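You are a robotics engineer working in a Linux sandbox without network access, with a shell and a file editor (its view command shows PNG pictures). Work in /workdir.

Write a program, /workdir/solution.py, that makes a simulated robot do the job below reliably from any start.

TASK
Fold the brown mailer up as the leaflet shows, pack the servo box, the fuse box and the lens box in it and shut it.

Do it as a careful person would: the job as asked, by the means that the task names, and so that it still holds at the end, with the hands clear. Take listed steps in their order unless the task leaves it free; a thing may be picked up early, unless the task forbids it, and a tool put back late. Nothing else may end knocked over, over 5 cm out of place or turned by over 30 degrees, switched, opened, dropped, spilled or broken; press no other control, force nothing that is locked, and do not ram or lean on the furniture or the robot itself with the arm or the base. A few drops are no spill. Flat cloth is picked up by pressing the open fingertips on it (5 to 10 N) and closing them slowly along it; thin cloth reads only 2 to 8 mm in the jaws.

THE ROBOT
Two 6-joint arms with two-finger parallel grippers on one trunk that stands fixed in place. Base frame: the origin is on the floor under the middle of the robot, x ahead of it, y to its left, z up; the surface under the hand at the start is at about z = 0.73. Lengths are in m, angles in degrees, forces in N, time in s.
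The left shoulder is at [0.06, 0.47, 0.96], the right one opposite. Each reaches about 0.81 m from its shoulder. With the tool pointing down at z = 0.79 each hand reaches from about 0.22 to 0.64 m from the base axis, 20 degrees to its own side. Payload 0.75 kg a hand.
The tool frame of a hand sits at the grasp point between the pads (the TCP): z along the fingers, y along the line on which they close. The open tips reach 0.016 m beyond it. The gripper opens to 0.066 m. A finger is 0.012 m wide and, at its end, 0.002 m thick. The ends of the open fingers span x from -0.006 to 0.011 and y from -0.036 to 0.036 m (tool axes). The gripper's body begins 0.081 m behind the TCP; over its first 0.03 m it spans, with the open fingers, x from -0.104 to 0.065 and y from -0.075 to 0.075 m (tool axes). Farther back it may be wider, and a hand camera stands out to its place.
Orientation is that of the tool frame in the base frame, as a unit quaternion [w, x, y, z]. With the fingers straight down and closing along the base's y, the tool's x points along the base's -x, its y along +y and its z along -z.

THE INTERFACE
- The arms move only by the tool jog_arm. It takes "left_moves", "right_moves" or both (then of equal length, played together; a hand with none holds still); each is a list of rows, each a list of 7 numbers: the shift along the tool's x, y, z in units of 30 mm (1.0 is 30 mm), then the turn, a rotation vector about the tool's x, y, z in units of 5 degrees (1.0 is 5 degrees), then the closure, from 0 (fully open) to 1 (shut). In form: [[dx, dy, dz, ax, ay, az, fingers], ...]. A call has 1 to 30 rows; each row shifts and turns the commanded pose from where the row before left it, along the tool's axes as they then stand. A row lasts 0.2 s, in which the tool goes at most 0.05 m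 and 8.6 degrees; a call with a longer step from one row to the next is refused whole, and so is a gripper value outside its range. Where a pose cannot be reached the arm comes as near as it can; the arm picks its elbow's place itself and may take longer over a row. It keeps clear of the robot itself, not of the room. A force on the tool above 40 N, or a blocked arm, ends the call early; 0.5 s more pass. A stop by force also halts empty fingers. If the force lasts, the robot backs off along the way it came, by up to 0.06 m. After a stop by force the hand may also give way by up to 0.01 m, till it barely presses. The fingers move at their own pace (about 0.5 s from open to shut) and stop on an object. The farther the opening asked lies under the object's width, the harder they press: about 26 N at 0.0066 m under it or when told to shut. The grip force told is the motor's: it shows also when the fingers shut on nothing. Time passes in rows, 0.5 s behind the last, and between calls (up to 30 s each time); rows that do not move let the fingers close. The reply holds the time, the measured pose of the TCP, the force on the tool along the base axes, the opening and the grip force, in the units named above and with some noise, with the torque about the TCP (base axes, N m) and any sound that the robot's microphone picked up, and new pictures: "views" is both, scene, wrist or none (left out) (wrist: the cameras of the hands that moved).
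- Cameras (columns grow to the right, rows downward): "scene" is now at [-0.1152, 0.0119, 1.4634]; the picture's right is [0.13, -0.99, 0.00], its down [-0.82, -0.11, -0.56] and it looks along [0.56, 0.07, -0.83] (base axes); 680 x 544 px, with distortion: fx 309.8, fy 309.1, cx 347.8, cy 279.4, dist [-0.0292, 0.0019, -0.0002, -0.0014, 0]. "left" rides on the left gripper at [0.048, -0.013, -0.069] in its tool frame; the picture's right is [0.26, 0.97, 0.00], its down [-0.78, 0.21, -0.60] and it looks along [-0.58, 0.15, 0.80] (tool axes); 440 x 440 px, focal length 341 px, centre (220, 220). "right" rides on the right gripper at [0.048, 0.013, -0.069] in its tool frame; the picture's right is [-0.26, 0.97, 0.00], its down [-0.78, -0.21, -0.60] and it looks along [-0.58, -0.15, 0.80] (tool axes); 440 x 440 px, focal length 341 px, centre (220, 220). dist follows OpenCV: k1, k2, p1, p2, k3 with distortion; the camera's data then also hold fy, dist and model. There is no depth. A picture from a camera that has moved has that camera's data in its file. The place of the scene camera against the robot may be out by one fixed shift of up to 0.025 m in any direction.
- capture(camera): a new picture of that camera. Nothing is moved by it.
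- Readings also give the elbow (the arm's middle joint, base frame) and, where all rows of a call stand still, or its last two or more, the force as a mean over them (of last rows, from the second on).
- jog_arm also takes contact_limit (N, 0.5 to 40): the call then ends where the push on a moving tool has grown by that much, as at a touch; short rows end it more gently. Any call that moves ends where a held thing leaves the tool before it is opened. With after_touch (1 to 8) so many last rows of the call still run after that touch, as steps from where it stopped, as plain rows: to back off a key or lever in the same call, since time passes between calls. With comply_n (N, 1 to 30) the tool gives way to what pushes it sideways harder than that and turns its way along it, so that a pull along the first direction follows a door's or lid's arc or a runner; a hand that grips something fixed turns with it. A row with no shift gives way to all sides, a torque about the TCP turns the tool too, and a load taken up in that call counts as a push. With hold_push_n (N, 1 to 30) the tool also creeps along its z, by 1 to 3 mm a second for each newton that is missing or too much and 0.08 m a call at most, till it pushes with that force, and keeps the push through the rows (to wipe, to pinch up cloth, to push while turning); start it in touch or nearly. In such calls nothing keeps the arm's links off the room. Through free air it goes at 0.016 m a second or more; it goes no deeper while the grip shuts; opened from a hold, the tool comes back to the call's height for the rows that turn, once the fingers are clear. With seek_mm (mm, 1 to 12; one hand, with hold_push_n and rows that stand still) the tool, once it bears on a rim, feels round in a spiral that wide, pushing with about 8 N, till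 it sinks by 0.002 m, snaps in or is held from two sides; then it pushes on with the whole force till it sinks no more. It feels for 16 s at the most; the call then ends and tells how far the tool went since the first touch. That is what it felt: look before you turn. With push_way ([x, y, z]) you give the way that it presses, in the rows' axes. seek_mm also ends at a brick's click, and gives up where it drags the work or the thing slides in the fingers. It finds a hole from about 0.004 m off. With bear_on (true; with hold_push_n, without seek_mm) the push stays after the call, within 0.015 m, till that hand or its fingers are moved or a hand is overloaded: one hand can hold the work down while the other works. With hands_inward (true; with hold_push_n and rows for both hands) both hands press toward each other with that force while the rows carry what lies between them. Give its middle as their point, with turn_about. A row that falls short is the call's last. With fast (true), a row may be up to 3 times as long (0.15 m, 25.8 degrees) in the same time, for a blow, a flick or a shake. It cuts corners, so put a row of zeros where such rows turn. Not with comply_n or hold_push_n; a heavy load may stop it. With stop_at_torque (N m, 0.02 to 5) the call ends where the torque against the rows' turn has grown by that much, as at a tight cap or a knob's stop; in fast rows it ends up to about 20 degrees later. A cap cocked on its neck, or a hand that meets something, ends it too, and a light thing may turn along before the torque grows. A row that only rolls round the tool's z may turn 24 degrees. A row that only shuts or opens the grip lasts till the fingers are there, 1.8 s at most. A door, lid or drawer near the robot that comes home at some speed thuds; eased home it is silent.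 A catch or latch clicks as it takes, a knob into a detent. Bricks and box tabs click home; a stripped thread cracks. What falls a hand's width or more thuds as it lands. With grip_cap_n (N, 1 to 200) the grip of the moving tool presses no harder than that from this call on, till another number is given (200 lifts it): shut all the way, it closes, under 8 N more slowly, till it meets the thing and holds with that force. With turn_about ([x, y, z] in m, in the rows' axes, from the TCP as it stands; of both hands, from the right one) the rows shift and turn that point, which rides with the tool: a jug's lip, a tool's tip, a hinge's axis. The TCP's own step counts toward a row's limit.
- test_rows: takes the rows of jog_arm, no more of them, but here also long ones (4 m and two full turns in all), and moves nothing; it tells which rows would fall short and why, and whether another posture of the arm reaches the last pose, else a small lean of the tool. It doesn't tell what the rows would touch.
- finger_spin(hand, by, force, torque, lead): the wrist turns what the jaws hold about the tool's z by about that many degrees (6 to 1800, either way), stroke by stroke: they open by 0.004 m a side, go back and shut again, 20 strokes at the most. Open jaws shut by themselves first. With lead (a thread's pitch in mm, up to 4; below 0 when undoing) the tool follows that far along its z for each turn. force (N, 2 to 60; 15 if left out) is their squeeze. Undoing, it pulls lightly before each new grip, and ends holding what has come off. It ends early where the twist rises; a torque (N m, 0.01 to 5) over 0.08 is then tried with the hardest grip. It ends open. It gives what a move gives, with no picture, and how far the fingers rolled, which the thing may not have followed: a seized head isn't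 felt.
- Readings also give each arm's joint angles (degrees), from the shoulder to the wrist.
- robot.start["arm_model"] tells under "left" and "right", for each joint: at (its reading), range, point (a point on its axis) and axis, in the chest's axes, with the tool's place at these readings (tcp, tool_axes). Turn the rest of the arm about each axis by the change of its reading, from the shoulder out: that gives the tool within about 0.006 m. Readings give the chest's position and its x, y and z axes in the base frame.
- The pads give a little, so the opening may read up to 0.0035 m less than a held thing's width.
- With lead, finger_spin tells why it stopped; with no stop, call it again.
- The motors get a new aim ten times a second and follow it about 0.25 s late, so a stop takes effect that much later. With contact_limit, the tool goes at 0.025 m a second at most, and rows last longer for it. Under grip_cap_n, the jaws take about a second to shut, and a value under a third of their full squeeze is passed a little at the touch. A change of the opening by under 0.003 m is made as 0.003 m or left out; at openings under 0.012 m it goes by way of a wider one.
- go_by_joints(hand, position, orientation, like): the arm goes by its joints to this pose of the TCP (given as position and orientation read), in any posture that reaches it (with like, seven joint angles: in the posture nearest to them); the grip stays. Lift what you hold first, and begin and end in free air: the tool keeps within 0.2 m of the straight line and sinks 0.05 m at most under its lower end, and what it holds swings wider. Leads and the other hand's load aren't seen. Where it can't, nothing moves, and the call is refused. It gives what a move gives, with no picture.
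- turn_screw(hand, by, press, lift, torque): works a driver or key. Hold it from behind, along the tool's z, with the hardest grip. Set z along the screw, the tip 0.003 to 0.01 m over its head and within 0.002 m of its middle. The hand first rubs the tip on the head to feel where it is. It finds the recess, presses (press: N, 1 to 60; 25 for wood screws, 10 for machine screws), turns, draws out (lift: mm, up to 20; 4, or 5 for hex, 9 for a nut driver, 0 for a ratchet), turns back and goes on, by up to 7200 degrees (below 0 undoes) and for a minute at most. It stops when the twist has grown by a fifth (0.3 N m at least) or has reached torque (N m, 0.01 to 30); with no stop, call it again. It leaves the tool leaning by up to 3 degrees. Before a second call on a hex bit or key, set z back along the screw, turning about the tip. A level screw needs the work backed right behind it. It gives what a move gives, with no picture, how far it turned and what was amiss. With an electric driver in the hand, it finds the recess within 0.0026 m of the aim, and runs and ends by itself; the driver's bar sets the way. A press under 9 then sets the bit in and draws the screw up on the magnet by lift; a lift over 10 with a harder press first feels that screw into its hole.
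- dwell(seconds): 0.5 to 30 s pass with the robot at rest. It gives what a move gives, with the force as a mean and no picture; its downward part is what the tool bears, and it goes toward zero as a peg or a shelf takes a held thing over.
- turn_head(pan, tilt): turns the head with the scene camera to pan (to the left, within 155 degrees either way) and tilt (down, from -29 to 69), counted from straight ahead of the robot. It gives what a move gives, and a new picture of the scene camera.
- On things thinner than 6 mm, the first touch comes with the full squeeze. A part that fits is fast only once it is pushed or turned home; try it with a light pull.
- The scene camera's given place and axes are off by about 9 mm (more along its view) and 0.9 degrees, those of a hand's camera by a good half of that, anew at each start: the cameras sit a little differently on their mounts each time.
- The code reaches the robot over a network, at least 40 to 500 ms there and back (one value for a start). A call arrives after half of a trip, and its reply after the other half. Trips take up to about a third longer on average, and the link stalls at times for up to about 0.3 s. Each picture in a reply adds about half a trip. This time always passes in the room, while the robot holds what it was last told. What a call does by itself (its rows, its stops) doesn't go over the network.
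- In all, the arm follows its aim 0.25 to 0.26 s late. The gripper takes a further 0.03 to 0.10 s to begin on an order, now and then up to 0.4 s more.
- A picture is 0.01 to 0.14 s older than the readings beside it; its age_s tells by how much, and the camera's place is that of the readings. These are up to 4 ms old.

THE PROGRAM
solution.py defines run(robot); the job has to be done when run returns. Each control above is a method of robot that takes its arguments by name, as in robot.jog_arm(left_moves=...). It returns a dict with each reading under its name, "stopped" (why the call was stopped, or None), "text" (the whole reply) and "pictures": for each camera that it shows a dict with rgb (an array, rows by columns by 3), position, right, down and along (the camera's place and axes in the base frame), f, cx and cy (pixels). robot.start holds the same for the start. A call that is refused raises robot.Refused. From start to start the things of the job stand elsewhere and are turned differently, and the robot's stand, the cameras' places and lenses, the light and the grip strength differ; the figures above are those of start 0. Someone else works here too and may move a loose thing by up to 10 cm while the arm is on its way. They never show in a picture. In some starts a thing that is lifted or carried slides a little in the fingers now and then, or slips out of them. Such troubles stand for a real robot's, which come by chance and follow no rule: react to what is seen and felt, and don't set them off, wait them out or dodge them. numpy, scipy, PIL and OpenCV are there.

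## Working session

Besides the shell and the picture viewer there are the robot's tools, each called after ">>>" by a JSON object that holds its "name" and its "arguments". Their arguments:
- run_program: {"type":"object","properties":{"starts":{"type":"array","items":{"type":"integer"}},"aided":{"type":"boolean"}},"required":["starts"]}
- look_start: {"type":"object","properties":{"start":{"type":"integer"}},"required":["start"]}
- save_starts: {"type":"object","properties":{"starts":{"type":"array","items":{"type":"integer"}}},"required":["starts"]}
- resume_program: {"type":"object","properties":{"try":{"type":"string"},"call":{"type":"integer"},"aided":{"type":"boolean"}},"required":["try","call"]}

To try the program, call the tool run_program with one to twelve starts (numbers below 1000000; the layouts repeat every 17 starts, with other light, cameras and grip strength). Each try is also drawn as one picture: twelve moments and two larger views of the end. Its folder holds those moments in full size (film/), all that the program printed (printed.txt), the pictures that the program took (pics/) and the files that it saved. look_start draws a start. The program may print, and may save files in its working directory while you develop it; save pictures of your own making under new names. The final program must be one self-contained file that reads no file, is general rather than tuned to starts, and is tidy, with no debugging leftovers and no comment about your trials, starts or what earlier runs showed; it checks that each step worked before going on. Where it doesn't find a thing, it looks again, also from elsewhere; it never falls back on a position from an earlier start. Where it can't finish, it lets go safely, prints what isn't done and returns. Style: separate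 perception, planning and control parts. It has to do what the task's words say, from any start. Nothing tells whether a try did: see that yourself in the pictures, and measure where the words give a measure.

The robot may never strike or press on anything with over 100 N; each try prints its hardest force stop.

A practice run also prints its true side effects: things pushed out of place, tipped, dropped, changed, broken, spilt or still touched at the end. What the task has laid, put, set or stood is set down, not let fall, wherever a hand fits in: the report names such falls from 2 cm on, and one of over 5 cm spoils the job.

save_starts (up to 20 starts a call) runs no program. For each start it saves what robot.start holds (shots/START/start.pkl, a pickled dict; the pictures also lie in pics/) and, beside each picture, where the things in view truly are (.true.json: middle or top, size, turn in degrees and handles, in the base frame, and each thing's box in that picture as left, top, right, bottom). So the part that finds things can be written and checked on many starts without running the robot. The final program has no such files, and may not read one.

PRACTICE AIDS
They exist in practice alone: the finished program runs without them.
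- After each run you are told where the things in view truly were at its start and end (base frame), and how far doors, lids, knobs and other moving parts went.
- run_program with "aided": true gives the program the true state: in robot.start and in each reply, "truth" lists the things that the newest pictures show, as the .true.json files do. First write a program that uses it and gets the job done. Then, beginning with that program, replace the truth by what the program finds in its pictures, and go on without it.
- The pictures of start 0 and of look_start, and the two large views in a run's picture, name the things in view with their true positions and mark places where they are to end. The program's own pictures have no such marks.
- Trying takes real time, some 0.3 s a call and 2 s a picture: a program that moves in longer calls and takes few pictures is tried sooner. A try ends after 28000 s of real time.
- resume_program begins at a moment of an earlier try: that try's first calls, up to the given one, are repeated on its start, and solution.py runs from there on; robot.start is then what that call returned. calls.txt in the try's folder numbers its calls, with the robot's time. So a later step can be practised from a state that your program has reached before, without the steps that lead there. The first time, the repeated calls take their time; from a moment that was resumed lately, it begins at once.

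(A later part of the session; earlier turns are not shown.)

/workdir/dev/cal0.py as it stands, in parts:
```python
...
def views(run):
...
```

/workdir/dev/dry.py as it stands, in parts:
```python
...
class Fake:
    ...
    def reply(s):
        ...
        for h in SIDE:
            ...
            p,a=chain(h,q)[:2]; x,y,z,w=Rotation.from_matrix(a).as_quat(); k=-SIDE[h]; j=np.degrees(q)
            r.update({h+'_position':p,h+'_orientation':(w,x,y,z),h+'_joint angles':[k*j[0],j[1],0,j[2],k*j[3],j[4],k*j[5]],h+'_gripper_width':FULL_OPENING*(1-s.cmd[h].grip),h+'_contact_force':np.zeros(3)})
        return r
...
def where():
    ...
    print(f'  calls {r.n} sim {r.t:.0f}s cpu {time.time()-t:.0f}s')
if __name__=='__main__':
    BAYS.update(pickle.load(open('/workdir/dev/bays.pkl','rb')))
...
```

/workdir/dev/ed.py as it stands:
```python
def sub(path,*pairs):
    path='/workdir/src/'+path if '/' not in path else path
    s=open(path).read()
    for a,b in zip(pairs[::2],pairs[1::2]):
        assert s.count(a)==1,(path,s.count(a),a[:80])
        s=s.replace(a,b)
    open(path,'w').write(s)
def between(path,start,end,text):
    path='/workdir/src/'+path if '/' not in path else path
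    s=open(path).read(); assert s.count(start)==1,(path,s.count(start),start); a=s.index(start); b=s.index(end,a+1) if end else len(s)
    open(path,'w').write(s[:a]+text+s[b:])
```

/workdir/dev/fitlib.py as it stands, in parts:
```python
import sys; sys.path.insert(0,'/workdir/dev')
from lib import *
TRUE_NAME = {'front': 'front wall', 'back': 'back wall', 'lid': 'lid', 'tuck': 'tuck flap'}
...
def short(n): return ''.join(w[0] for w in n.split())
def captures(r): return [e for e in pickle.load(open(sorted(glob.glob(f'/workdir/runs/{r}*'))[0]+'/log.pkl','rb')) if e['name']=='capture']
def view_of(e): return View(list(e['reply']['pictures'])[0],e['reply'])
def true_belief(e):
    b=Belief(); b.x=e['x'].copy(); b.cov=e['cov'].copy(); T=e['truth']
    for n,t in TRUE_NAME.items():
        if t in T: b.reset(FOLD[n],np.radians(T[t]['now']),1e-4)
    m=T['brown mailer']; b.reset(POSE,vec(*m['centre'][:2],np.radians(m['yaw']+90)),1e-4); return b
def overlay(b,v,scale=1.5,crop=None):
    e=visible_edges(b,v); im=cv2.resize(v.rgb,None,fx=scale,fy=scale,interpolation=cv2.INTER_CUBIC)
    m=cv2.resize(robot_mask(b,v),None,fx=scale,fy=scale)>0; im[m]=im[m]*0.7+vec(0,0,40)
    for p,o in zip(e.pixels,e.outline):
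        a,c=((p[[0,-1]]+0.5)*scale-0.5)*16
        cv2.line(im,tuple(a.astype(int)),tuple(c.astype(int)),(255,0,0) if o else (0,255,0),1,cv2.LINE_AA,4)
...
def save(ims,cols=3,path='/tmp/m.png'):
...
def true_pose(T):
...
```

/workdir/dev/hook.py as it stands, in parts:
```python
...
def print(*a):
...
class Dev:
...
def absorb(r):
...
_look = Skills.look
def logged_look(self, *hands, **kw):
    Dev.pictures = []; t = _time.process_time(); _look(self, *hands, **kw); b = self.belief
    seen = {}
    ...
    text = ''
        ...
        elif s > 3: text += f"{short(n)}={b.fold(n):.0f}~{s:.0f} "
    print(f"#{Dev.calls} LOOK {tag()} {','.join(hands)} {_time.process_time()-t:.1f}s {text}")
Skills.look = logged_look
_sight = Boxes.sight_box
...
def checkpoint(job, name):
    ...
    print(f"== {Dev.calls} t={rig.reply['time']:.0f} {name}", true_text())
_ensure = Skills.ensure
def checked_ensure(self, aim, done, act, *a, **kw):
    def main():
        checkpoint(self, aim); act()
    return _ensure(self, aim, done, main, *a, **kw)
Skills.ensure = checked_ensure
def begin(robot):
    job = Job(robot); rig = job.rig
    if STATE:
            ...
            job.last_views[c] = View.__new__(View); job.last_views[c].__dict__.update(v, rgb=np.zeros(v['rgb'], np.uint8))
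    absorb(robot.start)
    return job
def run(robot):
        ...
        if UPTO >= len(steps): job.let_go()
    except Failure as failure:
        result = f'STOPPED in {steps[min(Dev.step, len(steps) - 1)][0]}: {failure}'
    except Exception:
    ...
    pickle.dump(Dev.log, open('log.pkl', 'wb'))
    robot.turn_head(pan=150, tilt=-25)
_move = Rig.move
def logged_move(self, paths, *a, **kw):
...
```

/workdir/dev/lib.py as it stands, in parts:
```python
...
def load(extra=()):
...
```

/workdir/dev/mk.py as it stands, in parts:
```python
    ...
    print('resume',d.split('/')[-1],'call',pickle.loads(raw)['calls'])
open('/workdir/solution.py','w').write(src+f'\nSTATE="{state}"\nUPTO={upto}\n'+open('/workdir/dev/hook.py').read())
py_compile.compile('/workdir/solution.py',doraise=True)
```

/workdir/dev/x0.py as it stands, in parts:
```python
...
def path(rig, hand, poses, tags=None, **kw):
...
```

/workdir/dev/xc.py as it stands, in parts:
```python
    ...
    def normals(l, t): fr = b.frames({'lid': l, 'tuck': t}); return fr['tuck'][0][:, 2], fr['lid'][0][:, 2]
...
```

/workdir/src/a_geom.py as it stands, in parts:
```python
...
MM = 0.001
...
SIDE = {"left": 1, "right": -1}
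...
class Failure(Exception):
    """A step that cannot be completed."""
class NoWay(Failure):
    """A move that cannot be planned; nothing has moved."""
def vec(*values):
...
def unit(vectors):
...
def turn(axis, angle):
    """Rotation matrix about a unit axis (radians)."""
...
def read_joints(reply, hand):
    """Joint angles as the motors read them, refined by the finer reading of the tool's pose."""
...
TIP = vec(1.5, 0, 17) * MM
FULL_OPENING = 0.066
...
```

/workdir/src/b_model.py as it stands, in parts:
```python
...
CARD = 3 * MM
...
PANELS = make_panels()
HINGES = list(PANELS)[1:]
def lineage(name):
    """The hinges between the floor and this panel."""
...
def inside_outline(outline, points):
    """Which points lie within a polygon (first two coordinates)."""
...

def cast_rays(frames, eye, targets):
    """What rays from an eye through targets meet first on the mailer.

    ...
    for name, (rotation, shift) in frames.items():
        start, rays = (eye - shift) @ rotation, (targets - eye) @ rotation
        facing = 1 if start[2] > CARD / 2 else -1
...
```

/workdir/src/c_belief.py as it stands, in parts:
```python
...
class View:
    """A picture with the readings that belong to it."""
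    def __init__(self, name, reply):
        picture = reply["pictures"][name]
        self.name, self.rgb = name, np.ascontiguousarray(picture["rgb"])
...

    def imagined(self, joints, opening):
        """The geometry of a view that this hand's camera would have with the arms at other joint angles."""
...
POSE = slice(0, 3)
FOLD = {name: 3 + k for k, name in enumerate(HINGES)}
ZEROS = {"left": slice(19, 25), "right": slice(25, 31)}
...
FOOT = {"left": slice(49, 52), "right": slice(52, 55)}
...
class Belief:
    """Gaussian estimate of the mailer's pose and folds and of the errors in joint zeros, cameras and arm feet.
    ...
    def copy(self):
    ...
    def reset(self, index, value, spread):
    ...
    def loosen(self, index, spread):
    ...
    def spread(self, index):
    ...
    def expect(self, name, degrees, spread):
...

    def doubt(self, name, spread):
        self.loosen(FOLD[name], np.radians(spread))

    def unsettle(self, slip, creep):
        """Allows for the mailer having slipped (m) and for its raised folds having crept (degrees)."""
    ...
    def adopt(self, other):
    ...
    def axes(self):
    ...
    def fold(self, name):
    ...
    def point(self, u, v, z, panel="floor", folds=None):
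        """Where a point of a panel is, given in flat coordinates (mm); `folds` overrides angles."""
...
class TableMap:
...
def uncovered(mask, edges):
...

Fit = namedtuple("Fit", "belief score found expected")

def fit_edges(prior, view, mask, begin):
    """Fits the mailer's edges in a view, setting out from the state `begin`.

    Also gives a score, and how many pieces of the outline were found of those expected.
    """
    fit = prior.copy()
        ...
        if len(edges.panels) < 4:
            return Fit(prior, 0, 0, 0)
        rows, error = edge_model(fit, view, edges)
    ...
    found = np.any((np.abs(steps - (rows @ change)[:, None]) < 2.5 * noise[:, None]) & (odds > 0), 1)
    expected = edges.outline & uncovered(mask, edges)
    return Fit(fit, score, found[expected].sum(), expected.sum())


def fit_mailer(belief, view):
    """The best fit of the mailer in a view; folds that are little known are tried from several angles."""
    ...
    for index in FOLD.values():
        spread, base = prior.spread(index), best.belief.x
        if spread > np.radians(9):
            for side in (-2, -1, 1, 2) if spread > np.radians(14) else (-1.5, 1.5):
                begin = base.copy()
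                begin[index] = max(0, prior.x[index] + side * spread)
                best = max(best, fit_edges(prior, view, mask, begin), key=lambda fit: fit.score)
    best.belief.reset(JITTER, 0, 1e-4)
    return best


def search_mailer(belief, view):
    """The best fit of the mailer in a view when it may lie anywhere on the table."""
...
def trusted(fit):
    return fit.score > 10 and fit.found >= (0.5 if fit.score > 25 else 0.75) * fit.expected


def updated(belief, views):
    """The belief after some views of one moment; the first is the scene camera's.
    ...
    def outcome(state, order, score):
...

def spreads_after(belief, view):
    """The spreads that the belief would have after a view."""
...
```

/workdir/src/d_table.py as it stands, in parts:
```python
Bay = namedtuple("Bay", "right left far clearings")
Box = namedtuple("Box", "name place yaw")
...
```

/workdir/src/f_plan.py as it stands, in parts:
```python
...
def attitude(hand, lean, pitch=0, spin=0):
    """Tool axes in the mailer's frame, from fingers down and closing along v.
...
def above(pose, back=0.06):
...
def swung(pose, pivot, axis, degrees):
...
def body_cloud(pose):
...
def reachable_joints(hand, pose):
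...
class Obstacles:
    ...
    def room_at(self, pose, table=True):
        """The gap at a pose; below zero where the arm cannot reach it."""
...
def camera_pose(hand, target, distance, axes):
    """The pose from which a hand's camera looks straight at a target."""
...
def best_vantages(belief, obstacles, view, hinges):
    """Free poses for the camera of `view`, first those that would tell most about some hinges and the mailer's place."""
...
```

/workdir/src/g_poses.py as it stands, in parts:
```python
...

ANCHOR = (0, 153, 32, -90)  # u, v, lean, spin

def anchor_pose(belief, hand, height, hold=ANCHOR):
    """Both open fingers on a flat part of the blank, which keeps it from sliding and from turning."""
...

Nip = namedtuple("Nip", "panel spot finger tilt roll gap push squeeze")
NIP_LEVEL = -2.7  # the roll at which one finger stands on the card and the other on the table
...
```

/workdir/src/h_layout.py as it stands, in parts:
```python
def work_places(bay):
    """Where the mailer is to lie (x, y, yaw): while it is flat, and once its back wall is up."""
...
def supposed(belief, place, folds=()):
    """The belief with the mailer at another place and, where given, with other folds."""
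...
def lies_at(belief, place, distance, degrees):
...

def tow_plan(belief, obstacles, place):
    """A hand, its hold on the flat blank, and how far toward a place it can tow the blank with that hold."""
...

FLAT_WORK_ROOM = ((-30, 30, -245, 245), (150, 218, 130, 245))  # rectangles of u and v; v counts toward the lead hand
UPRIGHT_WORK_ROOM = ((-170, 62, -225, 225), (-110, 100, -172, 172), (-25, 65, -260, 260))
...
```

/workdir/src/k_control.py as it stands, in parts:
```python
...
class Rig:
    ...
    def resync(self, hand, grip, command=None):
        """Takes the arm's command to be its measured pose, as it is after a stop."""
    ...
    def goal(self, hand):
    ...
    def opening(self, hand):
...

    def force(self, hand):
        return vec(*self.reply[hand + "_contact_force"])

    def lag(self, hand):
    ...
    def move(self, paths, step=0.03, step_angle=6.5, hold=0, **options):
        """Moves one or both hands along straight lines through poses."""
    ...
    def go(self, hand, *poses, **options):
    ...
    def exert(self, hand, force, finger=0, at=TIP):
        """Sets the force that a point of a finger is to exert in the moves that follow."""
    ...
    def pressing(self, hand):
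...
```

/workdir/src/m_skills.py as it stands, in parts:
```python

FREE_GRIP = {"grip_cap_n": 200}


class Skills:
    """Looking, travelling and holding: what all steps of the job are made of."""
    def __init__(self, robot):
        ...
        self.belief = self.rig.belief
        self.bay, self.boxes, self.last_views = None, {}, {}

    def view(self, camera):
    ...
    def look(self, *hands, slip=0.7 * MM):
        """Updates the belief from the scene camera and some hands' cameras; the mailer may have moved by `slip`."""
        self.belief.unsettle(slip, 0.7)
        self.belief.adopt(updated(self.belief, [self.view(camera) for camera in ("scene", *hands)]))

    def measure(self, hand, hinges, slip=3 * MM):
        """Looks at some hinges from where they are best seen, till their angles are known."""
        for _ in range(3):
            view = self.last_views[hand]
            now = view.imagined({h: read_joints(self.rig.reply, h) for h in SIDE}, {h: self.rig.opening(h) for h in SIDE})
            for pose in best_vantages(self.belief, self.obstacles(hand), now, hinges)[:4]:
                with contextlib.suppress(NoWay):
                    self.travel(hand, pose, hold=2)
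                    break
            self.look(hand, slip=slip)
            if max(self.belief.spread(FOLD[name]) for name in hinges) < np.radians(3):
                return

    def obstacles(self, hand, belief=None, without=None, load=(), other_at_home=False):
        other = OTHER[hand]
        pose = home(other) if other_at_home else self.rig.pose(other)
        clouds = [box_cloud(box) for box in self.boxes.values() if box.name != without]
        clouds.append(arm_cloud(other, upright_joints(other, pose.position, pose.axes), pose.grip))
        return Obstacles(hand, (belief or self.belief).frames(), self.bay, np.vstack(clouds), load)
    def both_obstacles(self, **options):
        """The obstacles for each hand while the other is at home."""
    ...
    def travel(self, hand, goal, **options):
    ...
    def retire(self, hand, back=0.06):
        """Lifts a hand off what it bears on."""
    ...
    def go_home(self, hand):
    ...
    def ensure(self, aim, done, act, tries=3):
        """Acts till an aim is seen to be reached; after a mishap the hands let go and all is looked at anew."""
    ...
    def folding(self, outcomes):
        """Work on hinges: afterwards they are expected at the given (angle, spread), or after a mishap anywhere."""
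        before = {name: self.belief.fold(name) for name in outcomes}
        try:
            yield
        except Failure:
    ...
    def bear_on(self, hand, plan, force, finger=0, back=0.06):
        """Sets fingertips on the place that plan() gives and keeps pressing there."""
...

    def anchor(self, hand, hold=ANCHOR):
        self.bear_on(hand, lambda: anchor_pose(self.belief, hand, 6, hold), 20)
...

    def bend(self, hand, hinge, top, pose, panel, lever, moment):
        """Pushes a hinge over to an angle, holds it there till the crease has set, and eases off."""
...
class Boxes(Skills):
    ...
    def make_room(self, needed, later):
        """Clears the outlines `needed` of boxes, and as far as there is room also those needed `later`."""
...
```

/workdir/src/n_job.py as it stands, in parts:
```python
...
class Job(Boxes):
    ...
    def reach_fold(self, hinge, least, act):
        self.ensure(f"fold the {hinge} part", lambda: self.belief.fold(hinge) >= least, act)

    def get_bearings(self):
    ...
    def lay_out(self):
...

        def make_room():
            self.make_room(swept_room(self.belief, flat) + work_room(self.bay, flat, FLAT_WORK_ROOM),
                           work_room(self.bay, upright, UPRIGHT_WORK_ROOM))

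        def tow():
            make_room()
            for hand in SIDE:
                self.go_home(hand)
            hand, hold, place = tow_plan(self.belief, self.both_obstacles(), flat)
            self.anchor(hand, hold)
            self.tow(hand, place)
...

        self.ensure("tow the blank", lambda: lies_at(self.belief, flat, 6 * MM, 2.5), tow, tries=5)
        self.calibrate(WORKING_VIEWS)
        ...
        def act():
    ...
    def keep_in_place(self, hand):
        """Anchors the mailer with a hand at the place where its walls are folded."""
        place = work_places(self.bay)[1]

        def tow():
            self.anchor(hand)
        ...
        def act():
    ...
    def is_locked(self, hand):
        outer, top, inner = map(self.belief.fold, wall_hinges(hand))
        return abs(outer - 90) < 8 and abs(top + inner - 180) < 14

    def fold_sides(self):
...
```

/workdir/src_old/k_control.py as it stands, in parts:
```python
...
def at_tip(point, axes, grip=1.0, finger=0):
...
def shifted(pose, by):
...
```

```bash
cd /workdir; cat > /tmp/e.py <<'EOF'
import sys; sys.path.insert(0,'/workdir/dev')
from ed import *
sub('/workdir/dev/fitlib.py',"""def captures(r): return [e for e in pickle.load(open(sorted(glob.glob(f'/workdir/runs/{r}*'))[0]+'/log.pkl','rb')) if e['name']=='capture']
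def view_of(e): return View(list(e['reply']['pictures'])[0],e['reply'])""",
"""def captures(r):
    d=sorted(glob.glob(f'/workdir/runs/{r}*'))[0]; E=[e for e in pickle.load(open(d+'/log.pkl','rb')) if e['name'] in('capture','turn_head')]
    files=sorted((f for f in glob.glob(d+'/pics/*.png') if not f.split('/')[-1].startswith('000_')),key=lambda f:int(f.split('/')[-1].split('_')[0]))
    files=files[-len(E)-1:] if len(files)>len(E) else files
    for e,f in zip(E,files): e['file']=f; assert f.endswith(list(e['reply']['pictures'])[0]+'.png'),(f,e['n'])
    return {e['n']:e for e in E}
def view_of(e):
    c=list(e['reply']['pictures'])[0]; e['reply']['pictures'][c]['rgb']=cv2.imread(e['file'])[:,:,::-1]; return View(c,e['reply'])
def belief_of(e):
    b=Belief(); b.x=e['x'].copy(); b.cov=e['cov'].copy()
    if b.spread(FOOT['left'])[0]<1e-4: b.jitter=1.6*b.jitter
    return b""")
sub('c_belief.py',
'Fit = namedtuple("Fit", "belief score found expected")','Fit = namedtuple("Fit", "belief score found missed")',
'''    Also gives a score, and how many pieces of the outline were found of those expected.
''','''    Also gives a score, the share of the outline that was found, and the panels whose outline was not.
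''',
'return Fit(prior, 0, 0, 0)','return Fit(prior, 0, 0, set())',
'''    expected = edges.outline & uncovered(mask, edges)
    return Fit(fit, score, found[expected].sum(), expected.sum())
''','''    expected = edges.outline & uncovered(mask, edges)
    found, panels = found[expected], edges.panels[expected]
    missed = {name for name in PANELS if (panels == name).sum() >= 4 and found[panels == name].mean() < 0.35}
    return Fit(fit, score, found.mean() if len(found) else 1, missed)
''',
'''        spread, base = prior.spread(index), best.belief.x
        if spread > np.radians(9):
            for side in (-2, -1, 1, 2) if spread > np.radians(14) else (-1.5, 1.5):
                begin = base.copy()
                begin[index] = max(0, prior.x[index] + side * spread)
                best = max(best, fit_edges(prior, view, mask, begin), key=lambda fit: fit.score)
''','''        base, count = best.belief.x, int(np.degrees(prior.spread(index)) / 7)
        for angle in prior.x[index] + np.radians(15) * np.arange(-count, count + 1):
            if abs(angle - base[index]) > np.radians(7) and np.radians(-8) < angle < np.radians(135) and count:
                begin = base.copy()
                begin[index] = angle
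                best = max(best, fit_edges(prior, view, mask, begin), key=lambda fit: fit.score)
''',
'fit.found >= (0.5 if fit.score > 25 else 0.75) * fit.expected','fit.found >= (0.5 if fit.score > 25 else 0.75)')
between('c_belief.py','def updated(belief, views):','def spreads_after','''Outcome = namedtuple("Outcome", "score belief seen missed")


def fit_in_turn(belief, views, score):
    """Fits several views one after another; `seen` names the cameras whose views fitted."""
    seen, missed = set(), set()
    for view in views:
        fit = fit_mailer(belief, view)
        missed |= fit.missed
        if trusted(fit):
            belief, score, seen = fit.belief, score + fit.score, seen | {view.name}
    return Outcome(score, belief, seen, missed)


def updated(belief, views):
    """The best outcome of fitting some views of one moment; the first is the scene camera's.

    The views are tried in turn from the belief as it is and as it would be after a knock; where that leaves something
    unexplained, also with the mailer anywhere on the table and with the missed panels folded otherwise.
    """
    def best_with(prior, odds):
        outcomes.extend(fit_in_turn(prior, views[k:] + views[:k], odds) for k in range(len(views)))
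        return max(outcomes, key=lambda outcome: outcome.score)

    outcomes, knocked = [], belief.copy()
    knocked.unsettle(8 * MM, 5)
    best_with(belief, 0)
    best = best_with(knocked, -8)
    if "scene" not in best.seen:
        fit = search_mailer(knocked, views[0])
        if trusted(fit):
            knocked.reset(POSE, fit.belief.x[POSE], (8 * MM, 8 * MM, 0.07))
            best = best_with(knocked, -12)
    if best.missed:
        knocked.x = best.belief.x.copy()
        for name in {hinge for panel in best.missed for hinge in lineage(panel)}:
            knocked.doubt(name, 30 if name in best.missed else 6)
        best = best_with(knocked, -14)
    return best


''')
sub('m_skills.py','''        self.belief.adopt(updated(self.belief, [self.view(camera) for camera in ("scene", *hands)]))
''','''        outcome = updated(self.belief, [self.view(camera) for camera in ("scene", *hands)])
        self.belief.adopt(outcome.belief)
        return outcome
''')
EOF
python3 /tmp/e.py; cat > dev/relook.py <<'EOF'
"""relook.py run n...: redo the LOOK that ended at call n"""
import sys; sys.path.insert(0,'/workdir/dev')
from fitlib import *
def group(C,n):
    g=[n]
    while 'scene' not in C[g[0]]['reply']['pictures']: g.insert(0,g[0]-1)
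    return [C[k] for k in g]
def report(b,E):
    T={}
    for e in E: T.update({n:e['truth'][t]['now'] for n,t in TRUE_NAME.items() if t in e['seen']})
    d=b.x[POSE]-true_pose(E[-1]['truth'])
    return f"dP{1000*d[0]:.1f},{1000*d[1]:.1f},{np.degrees(d[2]):.1f} "+' '.join(f"{short(n)}={b.fold(n):.0f}~{np.degrees(b.spread(FOLD[n])):.0f}({T.get(n,np.nan):.0f})" for n in HINGES if abs(b.fold(n)-T.get(n,b.fold(n)))>2.5 or b.spread(FOLD[n])>0.06)
if __name__=='__main__':
    C=captures(sys.argv[1]); ims=[]
    for n in map(int,sys.argv[2:]):
        E=group(C,n); b=belief_of(E[0]); V=[view_of(e) for e in E]; t=time.time(); o=updated(b,V)
        print(n,f'{time.time()-t:.1f}s score {o.score:.0f}',o.seen,[short(m) for m in o.missed],report(o.belief,E))
        ims+=[cv2.resize(overlay(o.belief,v),(660,660)) for v in V]
    save(ims[:6],3 if len(ims)!=4 else 2)
EOF
python3 dev/relook.py 078_start0 565 568 575 587 607 344 358 451 454; python3 dev/relook.py 078_start4 213 224 227 271
```

```text
565 4.7s score 258 {'right', 'scene'} [] dP-9.3,-20.2,-0.6 rfe=90~15(37)
568 4.4s score 243 {'right', 'scene'} [] dP-9.5,-19.2,-0.6 rfe=90~15(37)
575 4.3s score 252 {'right', 'scene'} [] dP-8.0,-18.5,-0.6 rfe=90~15(36)
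587 5.8s score 295 {'scene', 'left'} [] dP-3.8,-20.3,0.2 f=83~8(63) lfe=88~5(nan) li=11~0(15) rfe=90~17(22) rbe=82~6(82) ri=16~5(15)
607 30.6s score 142 {'scene', 'left'} [] dP-10.6,-15.9,-0.1 f=87~6(59) lfe=88~7(89) lw=4~4(5) lo=91~1(-0) lt=7~8(1) li=34~9(20) rfe=90~18(29) rbe=82~8(82) ri=16~3(nan)
344 2.5s score 216 {'scene', 'left'} [] dP-12.1,-17.9,0.2 t=3~1(0) rt=-0~0(-5) ri=3~1(9)
358 2.9s score 169 {'right', 'scene'} [] dP-2.8,-20.4,-2.1 l=3~2(0) li=14~3(nan) rbe=5~4(1) rt=0~6(-2) ri=12~6(15)
451 4.1s score 166 {'scene', 'left'} [] dP-6.8,-15.7,-0.8 f=60~1(63) b=72~1(69) t=-5~4(nan) li=13~5(16) rfe=0~5(1) rw=-5~2(0)
454 1.6s score 160 {'scene'} [] dP-6.7,-16.4,-0.6 b=72~1(69) lbe=7~3(-0) li=9~2(16) rfe=0~5(1) rw=-5~2(0)
213 0.8s score 259 {'scene', 'left'} [] dP0.7,-6.2,-0.3 ri=25~1(20)
224 4.6s score 322 {'scene', 'left'} [] dP3.3,-7.1,0.1 rt=-0~0(-4) ri=25~1(12)
227 0.7s score 219 {'scene', 'left'} [] dP1.4,-6.9,-0.0 rt=-0~0(-4) ri=25~1(12)
271 1.4s score 147 {'scene'} [] dP1.3,-9.8,1.0 rbe=2~4(0) rw=-1~3(0) ri=19~5(18)
```

```bash
cd /workdir; python3 dev/relook.py 078_start0 565 607 >/dev/null
```

```text
(no output)
```

View /tmp/m.png

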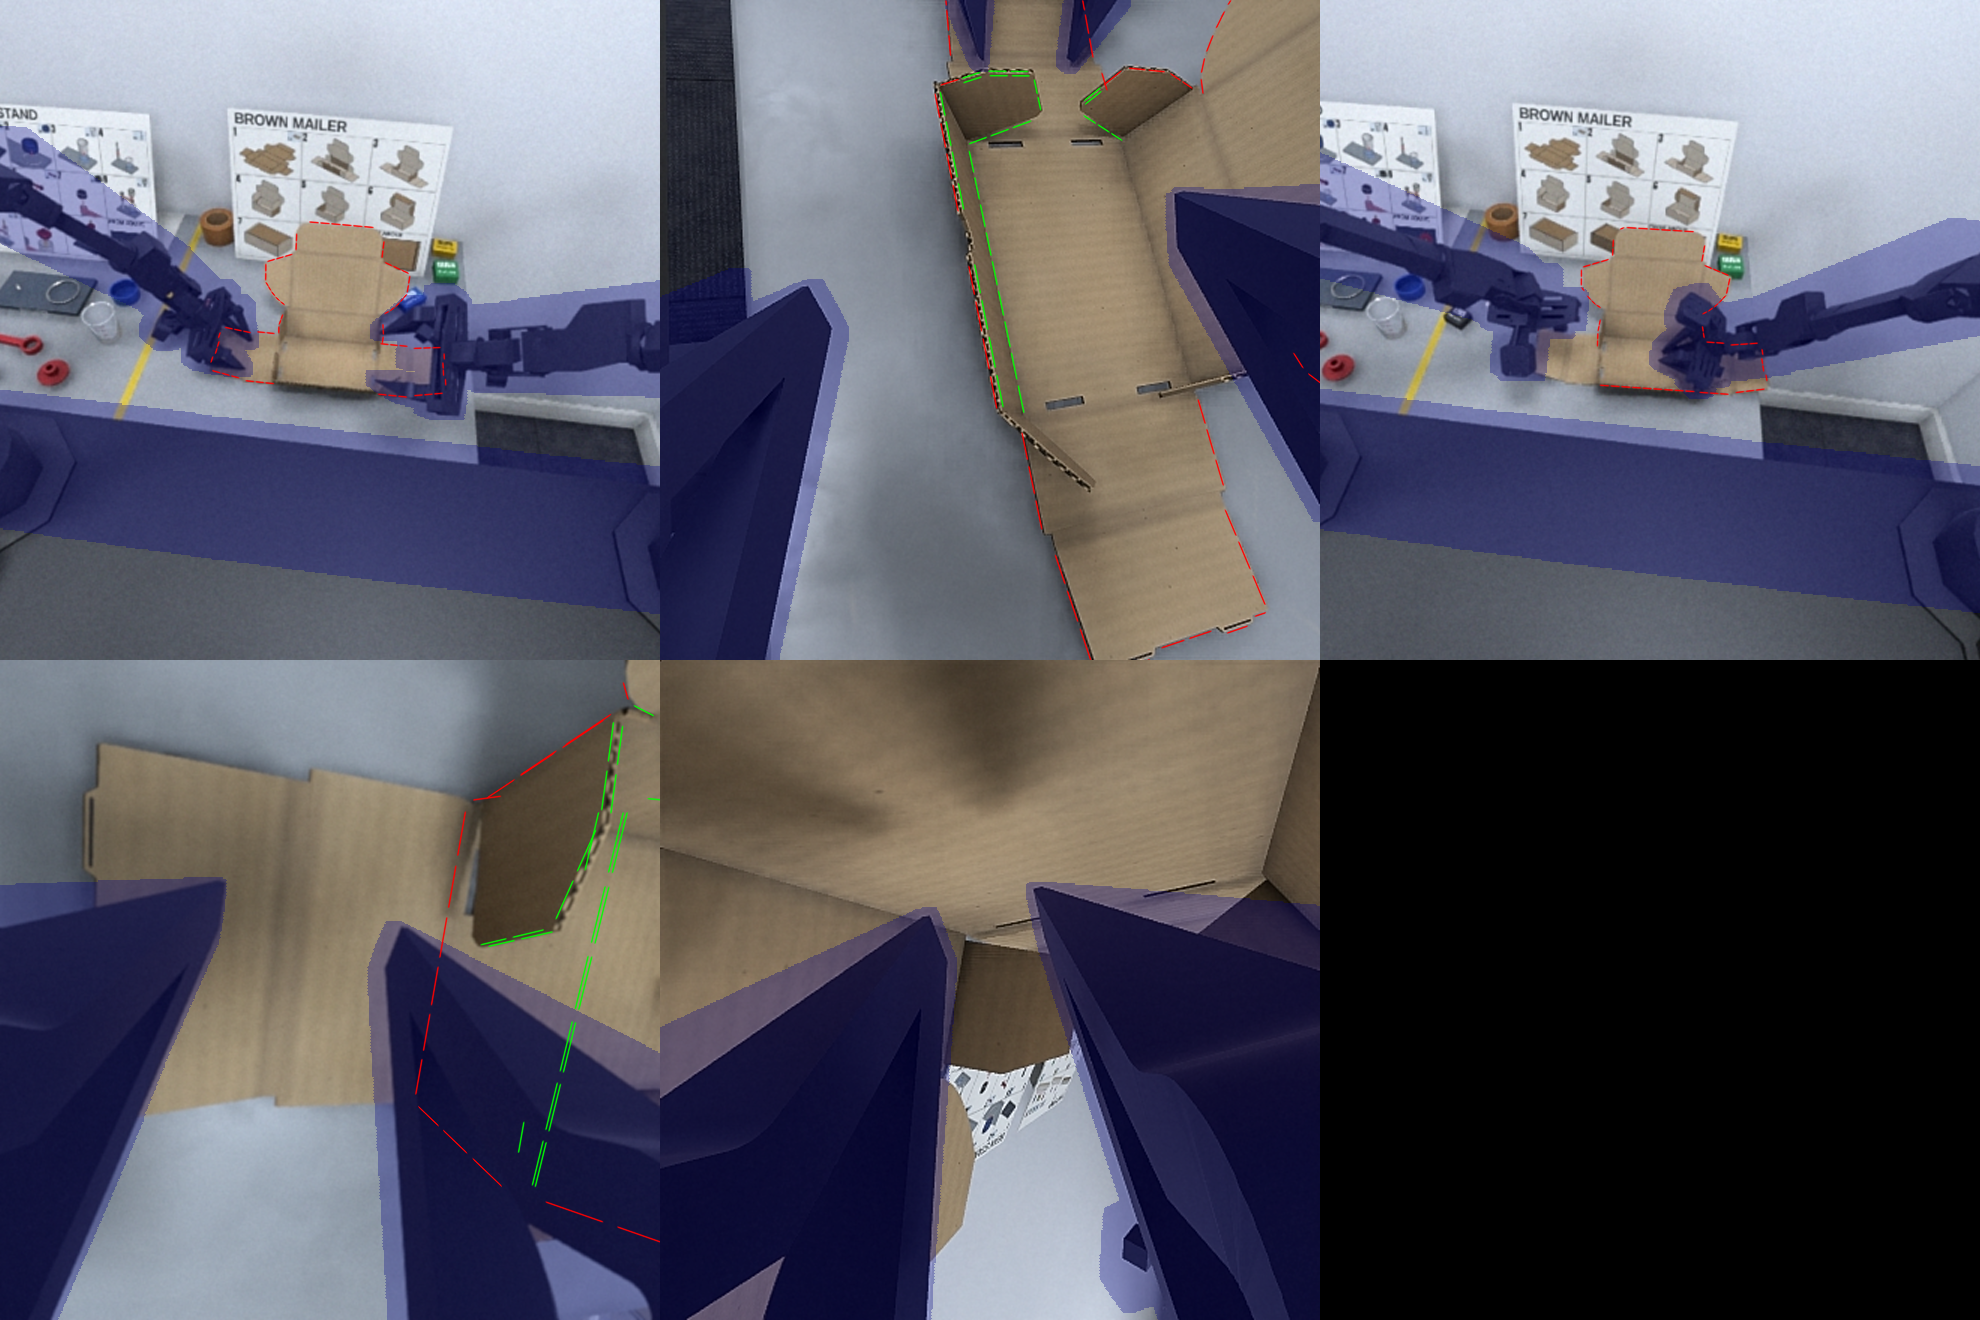

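```bash
cd /workdir; cat >> dev/fitlib.py <<'EOF'
class Still:
    Refused=Exception
    def __init__(s,reply): s.start=reply
def job_at(run,n):
    """A Job with the belief and readings of call n, and the bay and boxes of the checkpoint before."""
    d=sorted(glob.glob(f'/workdir/runs/{run}*'))[0]; L=pickle.load(open(d+'/log.pkl','rb')); e=next(e for e in L if e['n']==n)
    k=max(k for k in (int(f.split('_')[-1][:-4]) for f in glob.glob(d+'/state_*.pkl')) if k<=n); s=pickle.load(open(f'{d}/state_{k}.pkl','rb'))
    j=Job(Still(e['reply'])); j.belief.__dict__.update(s['belief']); j.belief.x=e['x'].copy()
    c=next((c for c in L if c['n']>=n and c['cov'] is not None),None)
    if c: j.belief.cov=c['cov'].copy(); j.belief.x=c['x'].copy()
    j.bay=Bay(*s['bay']); j.boxes={k:Box(*b) for k,b in s['boxes'].items()}
    for c,v in s['views'].items(): j.last_views[c]=View.__new__(View); j.last_views[c].__dict__.update(v,rgb=np.zeros(v['rgb'],np.uint8))
    for h in SIDE: j.rig.resync(h,1-j.rig.opening(h)/FULL_OPENING)
    return j
EOF
cat > /tmp/a.py <<'EOF'
import sys; sys.path.insert(0,"/workdir/dev")
from fitlib import *
j=job_at('078_start0',561); hand='right'; b=j.belief; hinges=['right front ear','front']
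print(b.fold(hinges[0]),np.degrees(b.spread(FOLD[hinges[0]])))
view=j.last_views[hand].imagined({h: read_joints(j.rig.reply, h) for h in SIDE}, {h: j.rig.opening(h) for h in SIDE}); ob=j.obstacles(hand)
target = np.mean([b.point(*PANELS[name].outline.mean(0) / MM, name) for name in hinges], 0)
for *angles, distance in itertools.product((0, 25, 50), (-25, 0, 25), (-90, 0, 90, 170), (0.17, 0.26)):
    pose = camera_pose(hand, target, distance, b.axes @ attitude(hand, *angles)); r=ob.room_at(pose)
    if r>0.03:
        joints = reachable_joints(hand, pose) - b.x[ZEROS[hand]]
        im = view.imagined({**view.joints, hand: joints}, {**view.opening, hand: FULL_OPENING})
        out=[]
        for a in (90,60,30):
            c=b.copy(); c.x[FOLD[hinges[0]]]=np.radians(a); out.append(np.degrees(spreads_after(c,im)[FOLD[hinges[0]]]).round(1))
        print(angles,distance,out)
EOF
python3 /tmp/a.py
```

```text
90.0 15.016324450410627
[0, -25, 90] 0.26 [np.float64(1.8), np.float64(1.6), np.float64(1.0)]
[0, -25, 170] 0.17 [np.float64(15.0), np.float64(1.5), np.float64(3.0)]
[0, -25, 170] 0.26 [np.float64(1.0), np.float64(0.8), np.float64(1.0)]
[0, 0, -90] 0.17 [np.float64(2.1), np.float64(3.2), np.float64(1.5)]
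[0, 0, 0] 0.17 [np.float64(2.0), np.float64(1.8), np.float64(2.0)]
[0, 0, 0] 0.26 [np.float64(2.1), np.float64(1.9), np.float64(1.7)]
[0, 0, 90] 0.26 [np.float64(1.5), np.float64(1.0), np.float64(0.9)]
[0, 0, 170] 0.26 [np.float64(1.0), np.float64(0.8), np.float64(1.4)]
[0, 25, 0] 0.17 [np.float64(1.5), np.float64(1.8), np.float64(3.0)]
[0, 25, 0] 0.26 [np.float64(1.3), np.float64(1.7), np.float64(1.4)]
[0, 25, 90] 0.26 [np.float64(1.3), np.float64(15.0), np.float64(0.8)]
[25, -25, 170] 0.26 [np.float64(1.2), np.float64(15.0), np.float64(0.9)]
[25, 0, -90] 0.17 [np.float64(1.3), np.float64(2.1), np.float64(1.5)]
[25, 0, -90] 0.26 [np.float64(1.1), np.float64(1.3), np.float64(1.6)]
[25, 0, 0] 0.17 [np.float64(15.0), np.float64(15.0), np.float64(15.0)]
[25, 0, 0] 0.26 [np.float64(15.0), np.float64(15.0), np.float64(15.0)]
[25, 0, 90] 0.26 [np.float64(2.8), np.float64(1.5), np.float64(0.9)]
[25, 0, 170] 0.26 [np.float64(1.3), np.float64(15.0), np.float64(1.2)]
[25, 25, -90] 0.17 [np.float64(1.2), np.float64(3.4), np.float64(4.1)]
[25, 25, -90] 0.26 [np.float64(0.9), np.float64(1.5), np.float64(3.7)]
[25, 25, 0] 0.17 [np.float64(15.0), np.float64(1.7), np.float64(2.3)]
[25, 25, 0] 0.26 [np.float64(15.0), np.float64(1.1), np.float64(1.1)]
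[25, 25, 90] 0.26 [np.float64(2.6), np.float64(1.2), np.float64(15.0)]
[50, -25, -90] 0.17 [np.float64(15.0), np.float64(1.5), np.float64(1.3)]
[50, -25, -90] 0.26 [np.float64(1.1), np.float64(15.0), np.float64(1.0)]
[50, -25, 170] 0.26 [np.float64(1.7), np.float64(1.0), np.float64(0.8)]
[50, 0, -90] 0.17 [np.float64(15.0), np.float64(1.5), np.float64(1.6)]
[50, 0, -90] 0.26 [np.float64(1.0), np.float64(0.8), np.float64(1.0)]
[50, 0, 170] 0.26 [np.float64(1.9), np.float64(1.1), np.float64(1.0)]
[50, 25, -90] 0.26 [np.float64(1.1), np.float64(0.9), np.float64(1.6)]
[50, 25, 0] 0.26 [np.float64(1.5), np.float64(1.0), np.float64(15.0)]
```

```bash
cd /workdir; cat > /tmp/e.py <<'EOF'
import sys; sys.path.insert(0,'/workdir/dev')
from ed import *
between('b_model.py','''        start, rays = (eye - shift) @ rotation''',None,'''        outline = PANELS[name].outline
        start, rays = (eye - shift) @ rotation, (targets - eye) @ rotation + 1e-12
        enter, leave = np.sort((vec(0, CARD)[:, None] - start[2]) / rays[:, 2], 0)
        on_face = (enter > 0) & inside_outline(outline, start + enter[:, None] * rays)
        corners, sides = (outline - start)[:, None], (np.roll(outline, -1, 0) - outline)[:, None]
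        across, along = (cross_z(corners, line) / cross_z(rays, sides) for line in (sides, rays))
        on_rim = (along >= 0) & (along <= 1) & (across > np.maximum(enter, 0)) & (across < leave)
        share = np.where(on_face, enter, np.where(on_rim, across, np.inf).min(0))
        hits = share < nearest
        nearest[hits], normals[hits] = share[hits], np.outer(on_face[hits] * np.sign(start[2]), rotation[:, 2])
    return nearest, normals
''')
sub('b_model.py','''def cast_rays(''','''def cross_z(a, b):
    return a[..., 0] * b[..., 1] - a[..., 1] * b[..., 0]


def cast_rays(''')
sub('c_belief.py','''int(np.degrees(prior.spread(index)) / 7)''','''int(np.degrees(prior.spread(index)) / 7.4)''',
'''        for angle in prior.x[index] + np.radians(15) * np.arange(-count, count + 1):
            if abs(angle - base[index]) > np.radians(7) and np.radians(-8) < angle < np.radians(135) and count:''',
'''        for angle in prior.x[index] + np.radians(15) * np.arange(-count, count + 1):
            if count and abs(angle - base[index]) > np.radians(7) and np.radians(-8) < angle < np.radians(135):''',
'''def updated(belief, views):''','''def updated(belief, views, former):''',
'''    The views are tried in turn from the belief as it is and as it would be after a knock; where that leaves something
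    unexplained, also with the mailer anywhere on the table and with the missed panels folded otherwise.
''','''    The views are tried from the belief as it is, as it would be after a knock, and with the `former` angles of folds
    that were just worked on. Where that leaves something unexplained, they are also tried with the mailer anywhere
    on the table and with the missed panels folded otherwise.
''',
'''fit_in_turn(prior, views[k:] + views[:k], odds) for k in range(len(views)))''','''fit_in_turn(prior, order, odds) for order in [views, views[::-1]][:len(views)])''',
'''    best = best_with(knocked, -8)
''','''    best = best_with(knocked, -8)
    if former:
        unchanged = knocked.copy()
        for name, angle in former.items():
            unchanged.expect(name, angle, 7)
        best = best_with(unchanged, -12)
''',
'''    def doubt(self, name, spread):''','''    def knows(self, name):
        return self.spread(FOLD[name]) < np.radians(3.5)

    def doubt(self, name, spread):''')
sub('m_skills.py','''self.bay, self.boxes, self.last_views = None, {}, {}''','''self.bay, self.boxes, self.last_views = None, {}, {}
        self.former = {}  # the angles that folds had before the latest work on them''',
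'''for camera in ("scene", *hands)])
''','''for camera in ("scene", *hands)], self.former)
''',
'''        before = {name: self.belief.fold(name) for name in outcomes}
''','''        before = {name: self.belief.fold(name) for name in outcomes}
        self.former = {name: angle for name, angle in before.items() if abs(outcomes[name][0] - angle) > 12}
''')
between('m_skills.py','    def measure(','    def obstacles(','''    def measure(self, hand, hinges, slip=3 * MM):
        """Looks at some hinges from where they are best seen, till their angles are known."""
        joints = {h: read_joints(self.rig.reply, h) for h in SIDE}
        view, looks = self.last_views[hand].imagined(joints, {h: self.rig.opening(h) for h in SIDE}), 0
        for pose in best_vantages(self.belief, self.obstacles(hand), view, hinges)[:8]:
            with contextlib.suppress(NoWay):
                self.travel(hand, pose, hold=2)
                missed, looks = self.look(hand, slip=slip).missed, looks + 1
                unknown = [name for name in hinges if not self.belief.knows(name) or (name in missed and looks == 1)]
                if not unknown:
                    self.former = {}
                    return
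                if looks == 4:
                    break
                self.belief.expect(unknown[0], self.belief.fold(unknown[0]), 30)
        raise Failure(f"the {hinges[0]} part is not to be seen")

''')
between('m_skills.py','    def anchor(','    def bend(','''    def anchor(self, hand):
        """Holds the blank down with both fingers, rocking the hand till they bear alike."""
        rig = self.rig
        if not rig.pressing(hand):
            self.bear_on(hand, lambda: anchor_pose(self.belief, hand), 20)
            self.belief.doubt(hand + " inner", 4)
            for _ in range(4):
                pose = rig.goal(hand)
                axis = unit(np.cross(pose.axes[:, 1], Z))
                torque = rig.torque(hand) @ axis
                if abs(torque) < 0.22:
                    break
                rig.go(hand, swung(pose, pose.position + pose.axes @ TIP, axis, np.clip(0.8 * torque, -0.6, 0.6)), hold=2)

    def tow(self, place):
        """Slides the mailer toward a place under a fingertip of each hand."""
        rig = self.rig
        holds, place = tow_plan(self.belief, self.both_obstacles(), place)
        for hand in SIDE:
            self.go_home(hand)
        for hand, hold in holds.items():
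            self.bear_on(hand, lambda: towing_pose(self.belief, hand, hold), TOWING_PUSH)
        start, offsets = self.belief.x[POSE].copy(), {hand: np.zeros(3) for hand in SIDE}
        held = {hand: rig.goal(hand)._replace(position=rig.pose(hand).position) for hand in SIDE}
        self.belief.x[POSE] = place
        self.belief.loosen(POSE, (5 * MM, 5 * MM, 0.04))
        for leg in np.split(np.linspace(start, place, 11)[1:], (4, 7, 9)):
            paths = {hand: [towed(held[hand], start, step) for step in leg] for hand in SIDE}
            for hand, path in paths.items():
                rig.exert(hand, TOWING_PUSH * (0.33 * unit(path[-1].position - rig.pose(hand).position) - Z))
            rig.move({hand: [shifted(pose, offsets[hand]) for pose in paths[hand]] for hand in SIDE}, step=0.008)
            for hand, path in paths.items():
                offsets[hand] += 0.8 * (path[-1].position - rig.pose(hand).position) * (1, 1, 0)
        for hand in SIDE:
            rig.exert(hand, -TOWING_PUSH * Z)
        rig.move({hand: [shifted(rig.goal(hand), rig.lag(hand))] for hand in SIDE})
        for hand in SIDE:
            self.retire(hand)
        self.look(*SIDE)

''')
sub('m_skills.py','FREE_GRIP = {"grip_cap_n": 200}\n','FREE_GRIP = {"grip_cap_n": 200}\nTOWING_PUSH = 11\n')
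sub('k_control.py','''    def force(self, hand):
        return vec(*self.reply[hand + "_contact_force"])
''','''    def torque(self, hand):
        return vec(*self.reply[hand + "_wrist_torque"])
''')
between('g_poses.py','ANCHOR = (0, 153','Nip = namedtuple','''def anchor_pose(belief, hand):
    """Both open fingers on a flat side wall, which keeps the blank from sliding and from turning."""
    return at_tip(belief.point(0, SIDE[hand] * 150, 5), belief.axes @ attitude(hand, 32, 0, -90), 0.0)


TowHold = namedtuple("TowHold", "panel u v angles")


def towing_pose(belief, hand, hold):
    """The fingertips together on a flat panel; the hand's attitude does not follow the mailer's."""
    return at_tip(belief.point(hold.u, SIDE[hand] * hold.v, 5), attitude(hand, *hold.angles), 0.94)


def towed(pose, start, end):
    """Where a hand goes when the spot under its fingertips goes with the mailer from one place to another."""
    spot = (pose.position + pose.axes @ TIP - vec(*start[:2], 0)) * (1, 1, 0)
    return shifted(pose, vec(*(end - start)[:2], 0) + turn(Z, end[2] - start[2]) @ spot - spot)


''')
between('h_layout.py','def tow_plan(','FLAT_WORK_ROOM','''def tow_holds(belief, hand):
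    spots = [(hand + " outer", 0, 138), (hand + " outer", 40, 138), (hand + " back ear", 86, 118),
             (hand + " wing", 175, 105), ("lid", 190, 55), ("back", 86, 55), ("floor", 0, 55)]
    return [TowHold(*spot, angles) for spot in spots if all(abs(belief.fold(name)) < 4 for name in lineage(spot[0]))
            for angles in ((32, 0, -90), (25, 0, 0), (15, 15, 90), (25, 25, -90), (15, -15, 90))]


def tow_plan(belief, obstacles, place):
    """A hold on the mailer for each hand, and how far toward a place they can tow it."""
    def fits(hand, hold):
        return all(obstacles[hand].room_at(pose, table=False) > 0.012 for pose in poses(hand, hold))

    def poses(hand, hold):
        return [above(towing_pose(belief, hand, hold))] + [towing_pose(step, hand, hold) for step in way]

    def apart(holds):
        return all(cKDTree(body_cloud(left)).query(body_cloud(right))[0].min() > 0.03
                   for left, right in zip(*map(poses, SIDE, holds)))

    start = belief.x[POSE]
    for share in (1, 0.5, 0.25):
        way = [supposed(belief, start + k * share * (place - start)) for k in (0, 0.25, 0.5, 0.75, 1)]
        options = [itertools.islice((hold for hold in tow_holds(belief, hand) if fits(hand, hold)), 8) for hand in SIDE]
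        for holds in itertools.product(*options):
            if apart(holds):
                return dict(zip(SIDE, holds)), way[-1].x[POSE]
    raise NoWay("the hands cannot reach the mailer to tow it")


''')
sub('h_layout.py','''        options = [itertools.islice((hold for hold in tow_holds(belief, hand) if fits(hand, hold)), 8) for hand in SIDE]
''','''        options = [[hold for hold in tow_holds(belief, hand) if fits(hand, hold)] for hand in SIDE]
''')
sub('n_job.py','''            make_room()
            for hand in SIDE:
                self.go_home(hand)
            hand, hold, place = tow_plan(self.belief, self.both_obstacles(), flat)
            self.anchor(hand, hold)
            self.tow(hand, place)
            self.go_home(hand)
            self.look()
''','''            make_room()
            self.tow(flat)
''','lies_at(self.belief, flat, 6 * MM, 2.5)','lies_at(self.belief, flat, 8 * MM, 3)',
'''        def tow():
            self.anchor(hand)
            self.tow(hand, place)

        self.ensure("tow the mailer", lambda: lies_at(self.belief, place, 8 * MM, 3), tow)
''','''        self.ensure("tow the mailer", lambda: lies_at(self.belief, place, 12 * MM, 4), lambda: self.tow(place))
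''','''        place = work_places(self.bay)[1]

        self.ensure("tow the mailer"''','''        place = work_places(self.bay)[1]
        self.ensure("tow the mailer"''',
'''        self.ensure(f"fold the {hinge} part", lambda: self.belief.fold(hinge) >= least, act)
''','''        self.ensure(f"fold the {hinge} part", lambda: self.belief.knows(hinge) and self.belief.fold(hinge) >= least, act)
''',
'''        return abs(outer - 90) < 8 and abs(top + inner - 180) < 14
''','''        return self.belief.knows(hand + " outer") and abs(outer - 90) < 8 and abs(top + inner - 180) < 14
''')
sub('/workdir/dev/hook.py','_look(self, *hands, **kw); b = self.belief','o = _look(self, *hands, **kw); b = self.belief',
'''{_time.process_time()-t:.1f}s {text}")
''','''{_time.process_time()-t:.1f}s {text}" + (f"unseen {set(('scene',)+hands)-o.seen} " if len(o.seen) <= len(hands) else '') + (f"missed {[short(m) for m in o.missed]}" if o.missed else ''))
    return o
''','''    def main():
        checkpoint(self, aim); act()
''','''    def main():
        Dev.tries[aim] = Dev.tries.get(aim, 0) + 1
        checkpoint(self, aim)
        if Dev.calls - Dev.first > BUDGET or (Dev.tries[aim] > RETRIES and not aim.startswith(('move', 'tow', 'fold the back part', 'pack'))): raise Abort(aim)
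        act()
''','''_ensure = Skills.ensure''','''class Abort(Exception): pass
Dev.tries = {}; Dev.first = 0; BUDGET = 750; RETRIES = 2
_ensure = Skills.ensure''','''    except Failure as failure:
        result''','''    except (Failure, Abort) as failure:
        result''','''    absorb(robot.start)
    return job''','''    absorb(robot.start); Dev.first = Dev.calls
    return job''','''    robot.turn_head(pan=150, tilt=-25)
''','')
sub('/workdir/dev/fitlib.py','files=files[-len(E)-1:] if len(files)>len(E) else files',"files=files[-len(E)-(r[:3]=='078'):]")
sub('/workdir/dev/relook.py','o=updated(b,V)','o=updated(b,V,eval(os.environ.get("FORMER","{}")))','import sys;','import sys,os;')
sub('/workdir/dev/dry.py','''r.update({h+'_position':p,''','''r.update({h+'_wrist_torque':np.zeros(3),h+'_position':p,''')
EOF
python3 /tmp/e.py; python3 dev/relook.py 078_start0 565 344 358 451 454; FORMER="{'left outer':0,'left inner':15,'front':62}" python3 dev/relook.py 078_start0 607;  python3 dev/relook.py 078_start4 213 224 227 271
```

```text
565 4.1s score 271 {'scene', 'right'} [] dP-9.3,-20.2,-0.6 rfe=88~1(37)
344 1.7s score 221 {'scene', 'left'} [] dP-11.9,-17.7,0.1 t=3~1(0) rt=-0~0(-5) ri=3~1(9)
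358 2.3s score 168 {'scene', 'right'} [] dP-2.7,-21.0,-2.1 l=3~2(0) li=14~4(nan) rbe=4~4(1) rt=1~6(-2) ri=11~6(15)
451 2.6s score 190 {'scene', 'left'} [] dP-9.4,-15.2,-0.2 b=72~1(69) t=-5~4(nan) li=13~5(16) rw=-5~2(0)
454 0.7s score 184 {'left', 'scene'} [] dP-7.5,-16.3,-0.6 li=12~2(16) rfe=0~5(1) rw=-4~1(0)
607 19.9s score 137 {'scene', 'left'} [] dP-10.3,-15.8,-0.1 f=86~6(59) lfe=88~7(89) lw=4~4(5) lo=90~6(-0) lt=8~9(1) li=34~9(20) rfe=90~18(29) rbe=82~8(82) ri=16~3(nan)
213 0.9s score 259 {'left', 'scene'} [] dP0.7,-6.2,-0.3 ri=25~1(20)
224 4.6s score 322 {'left', 'scene'} [] dP3.3,-7.1,0.1 rt=-0~0(-4) ri=25~1(12)
227 0.8s score 219 {'left', 'scene'} [] dP1.4,-6.9,-0.0 rt=-0~0(-4) ri=25~1(12)
271 1.5s score 147 {'scene'} [] dP1.3,-9.8,1.0 rbe=2~4(0) rw=-1~3(0) ri=19~5(18)
```

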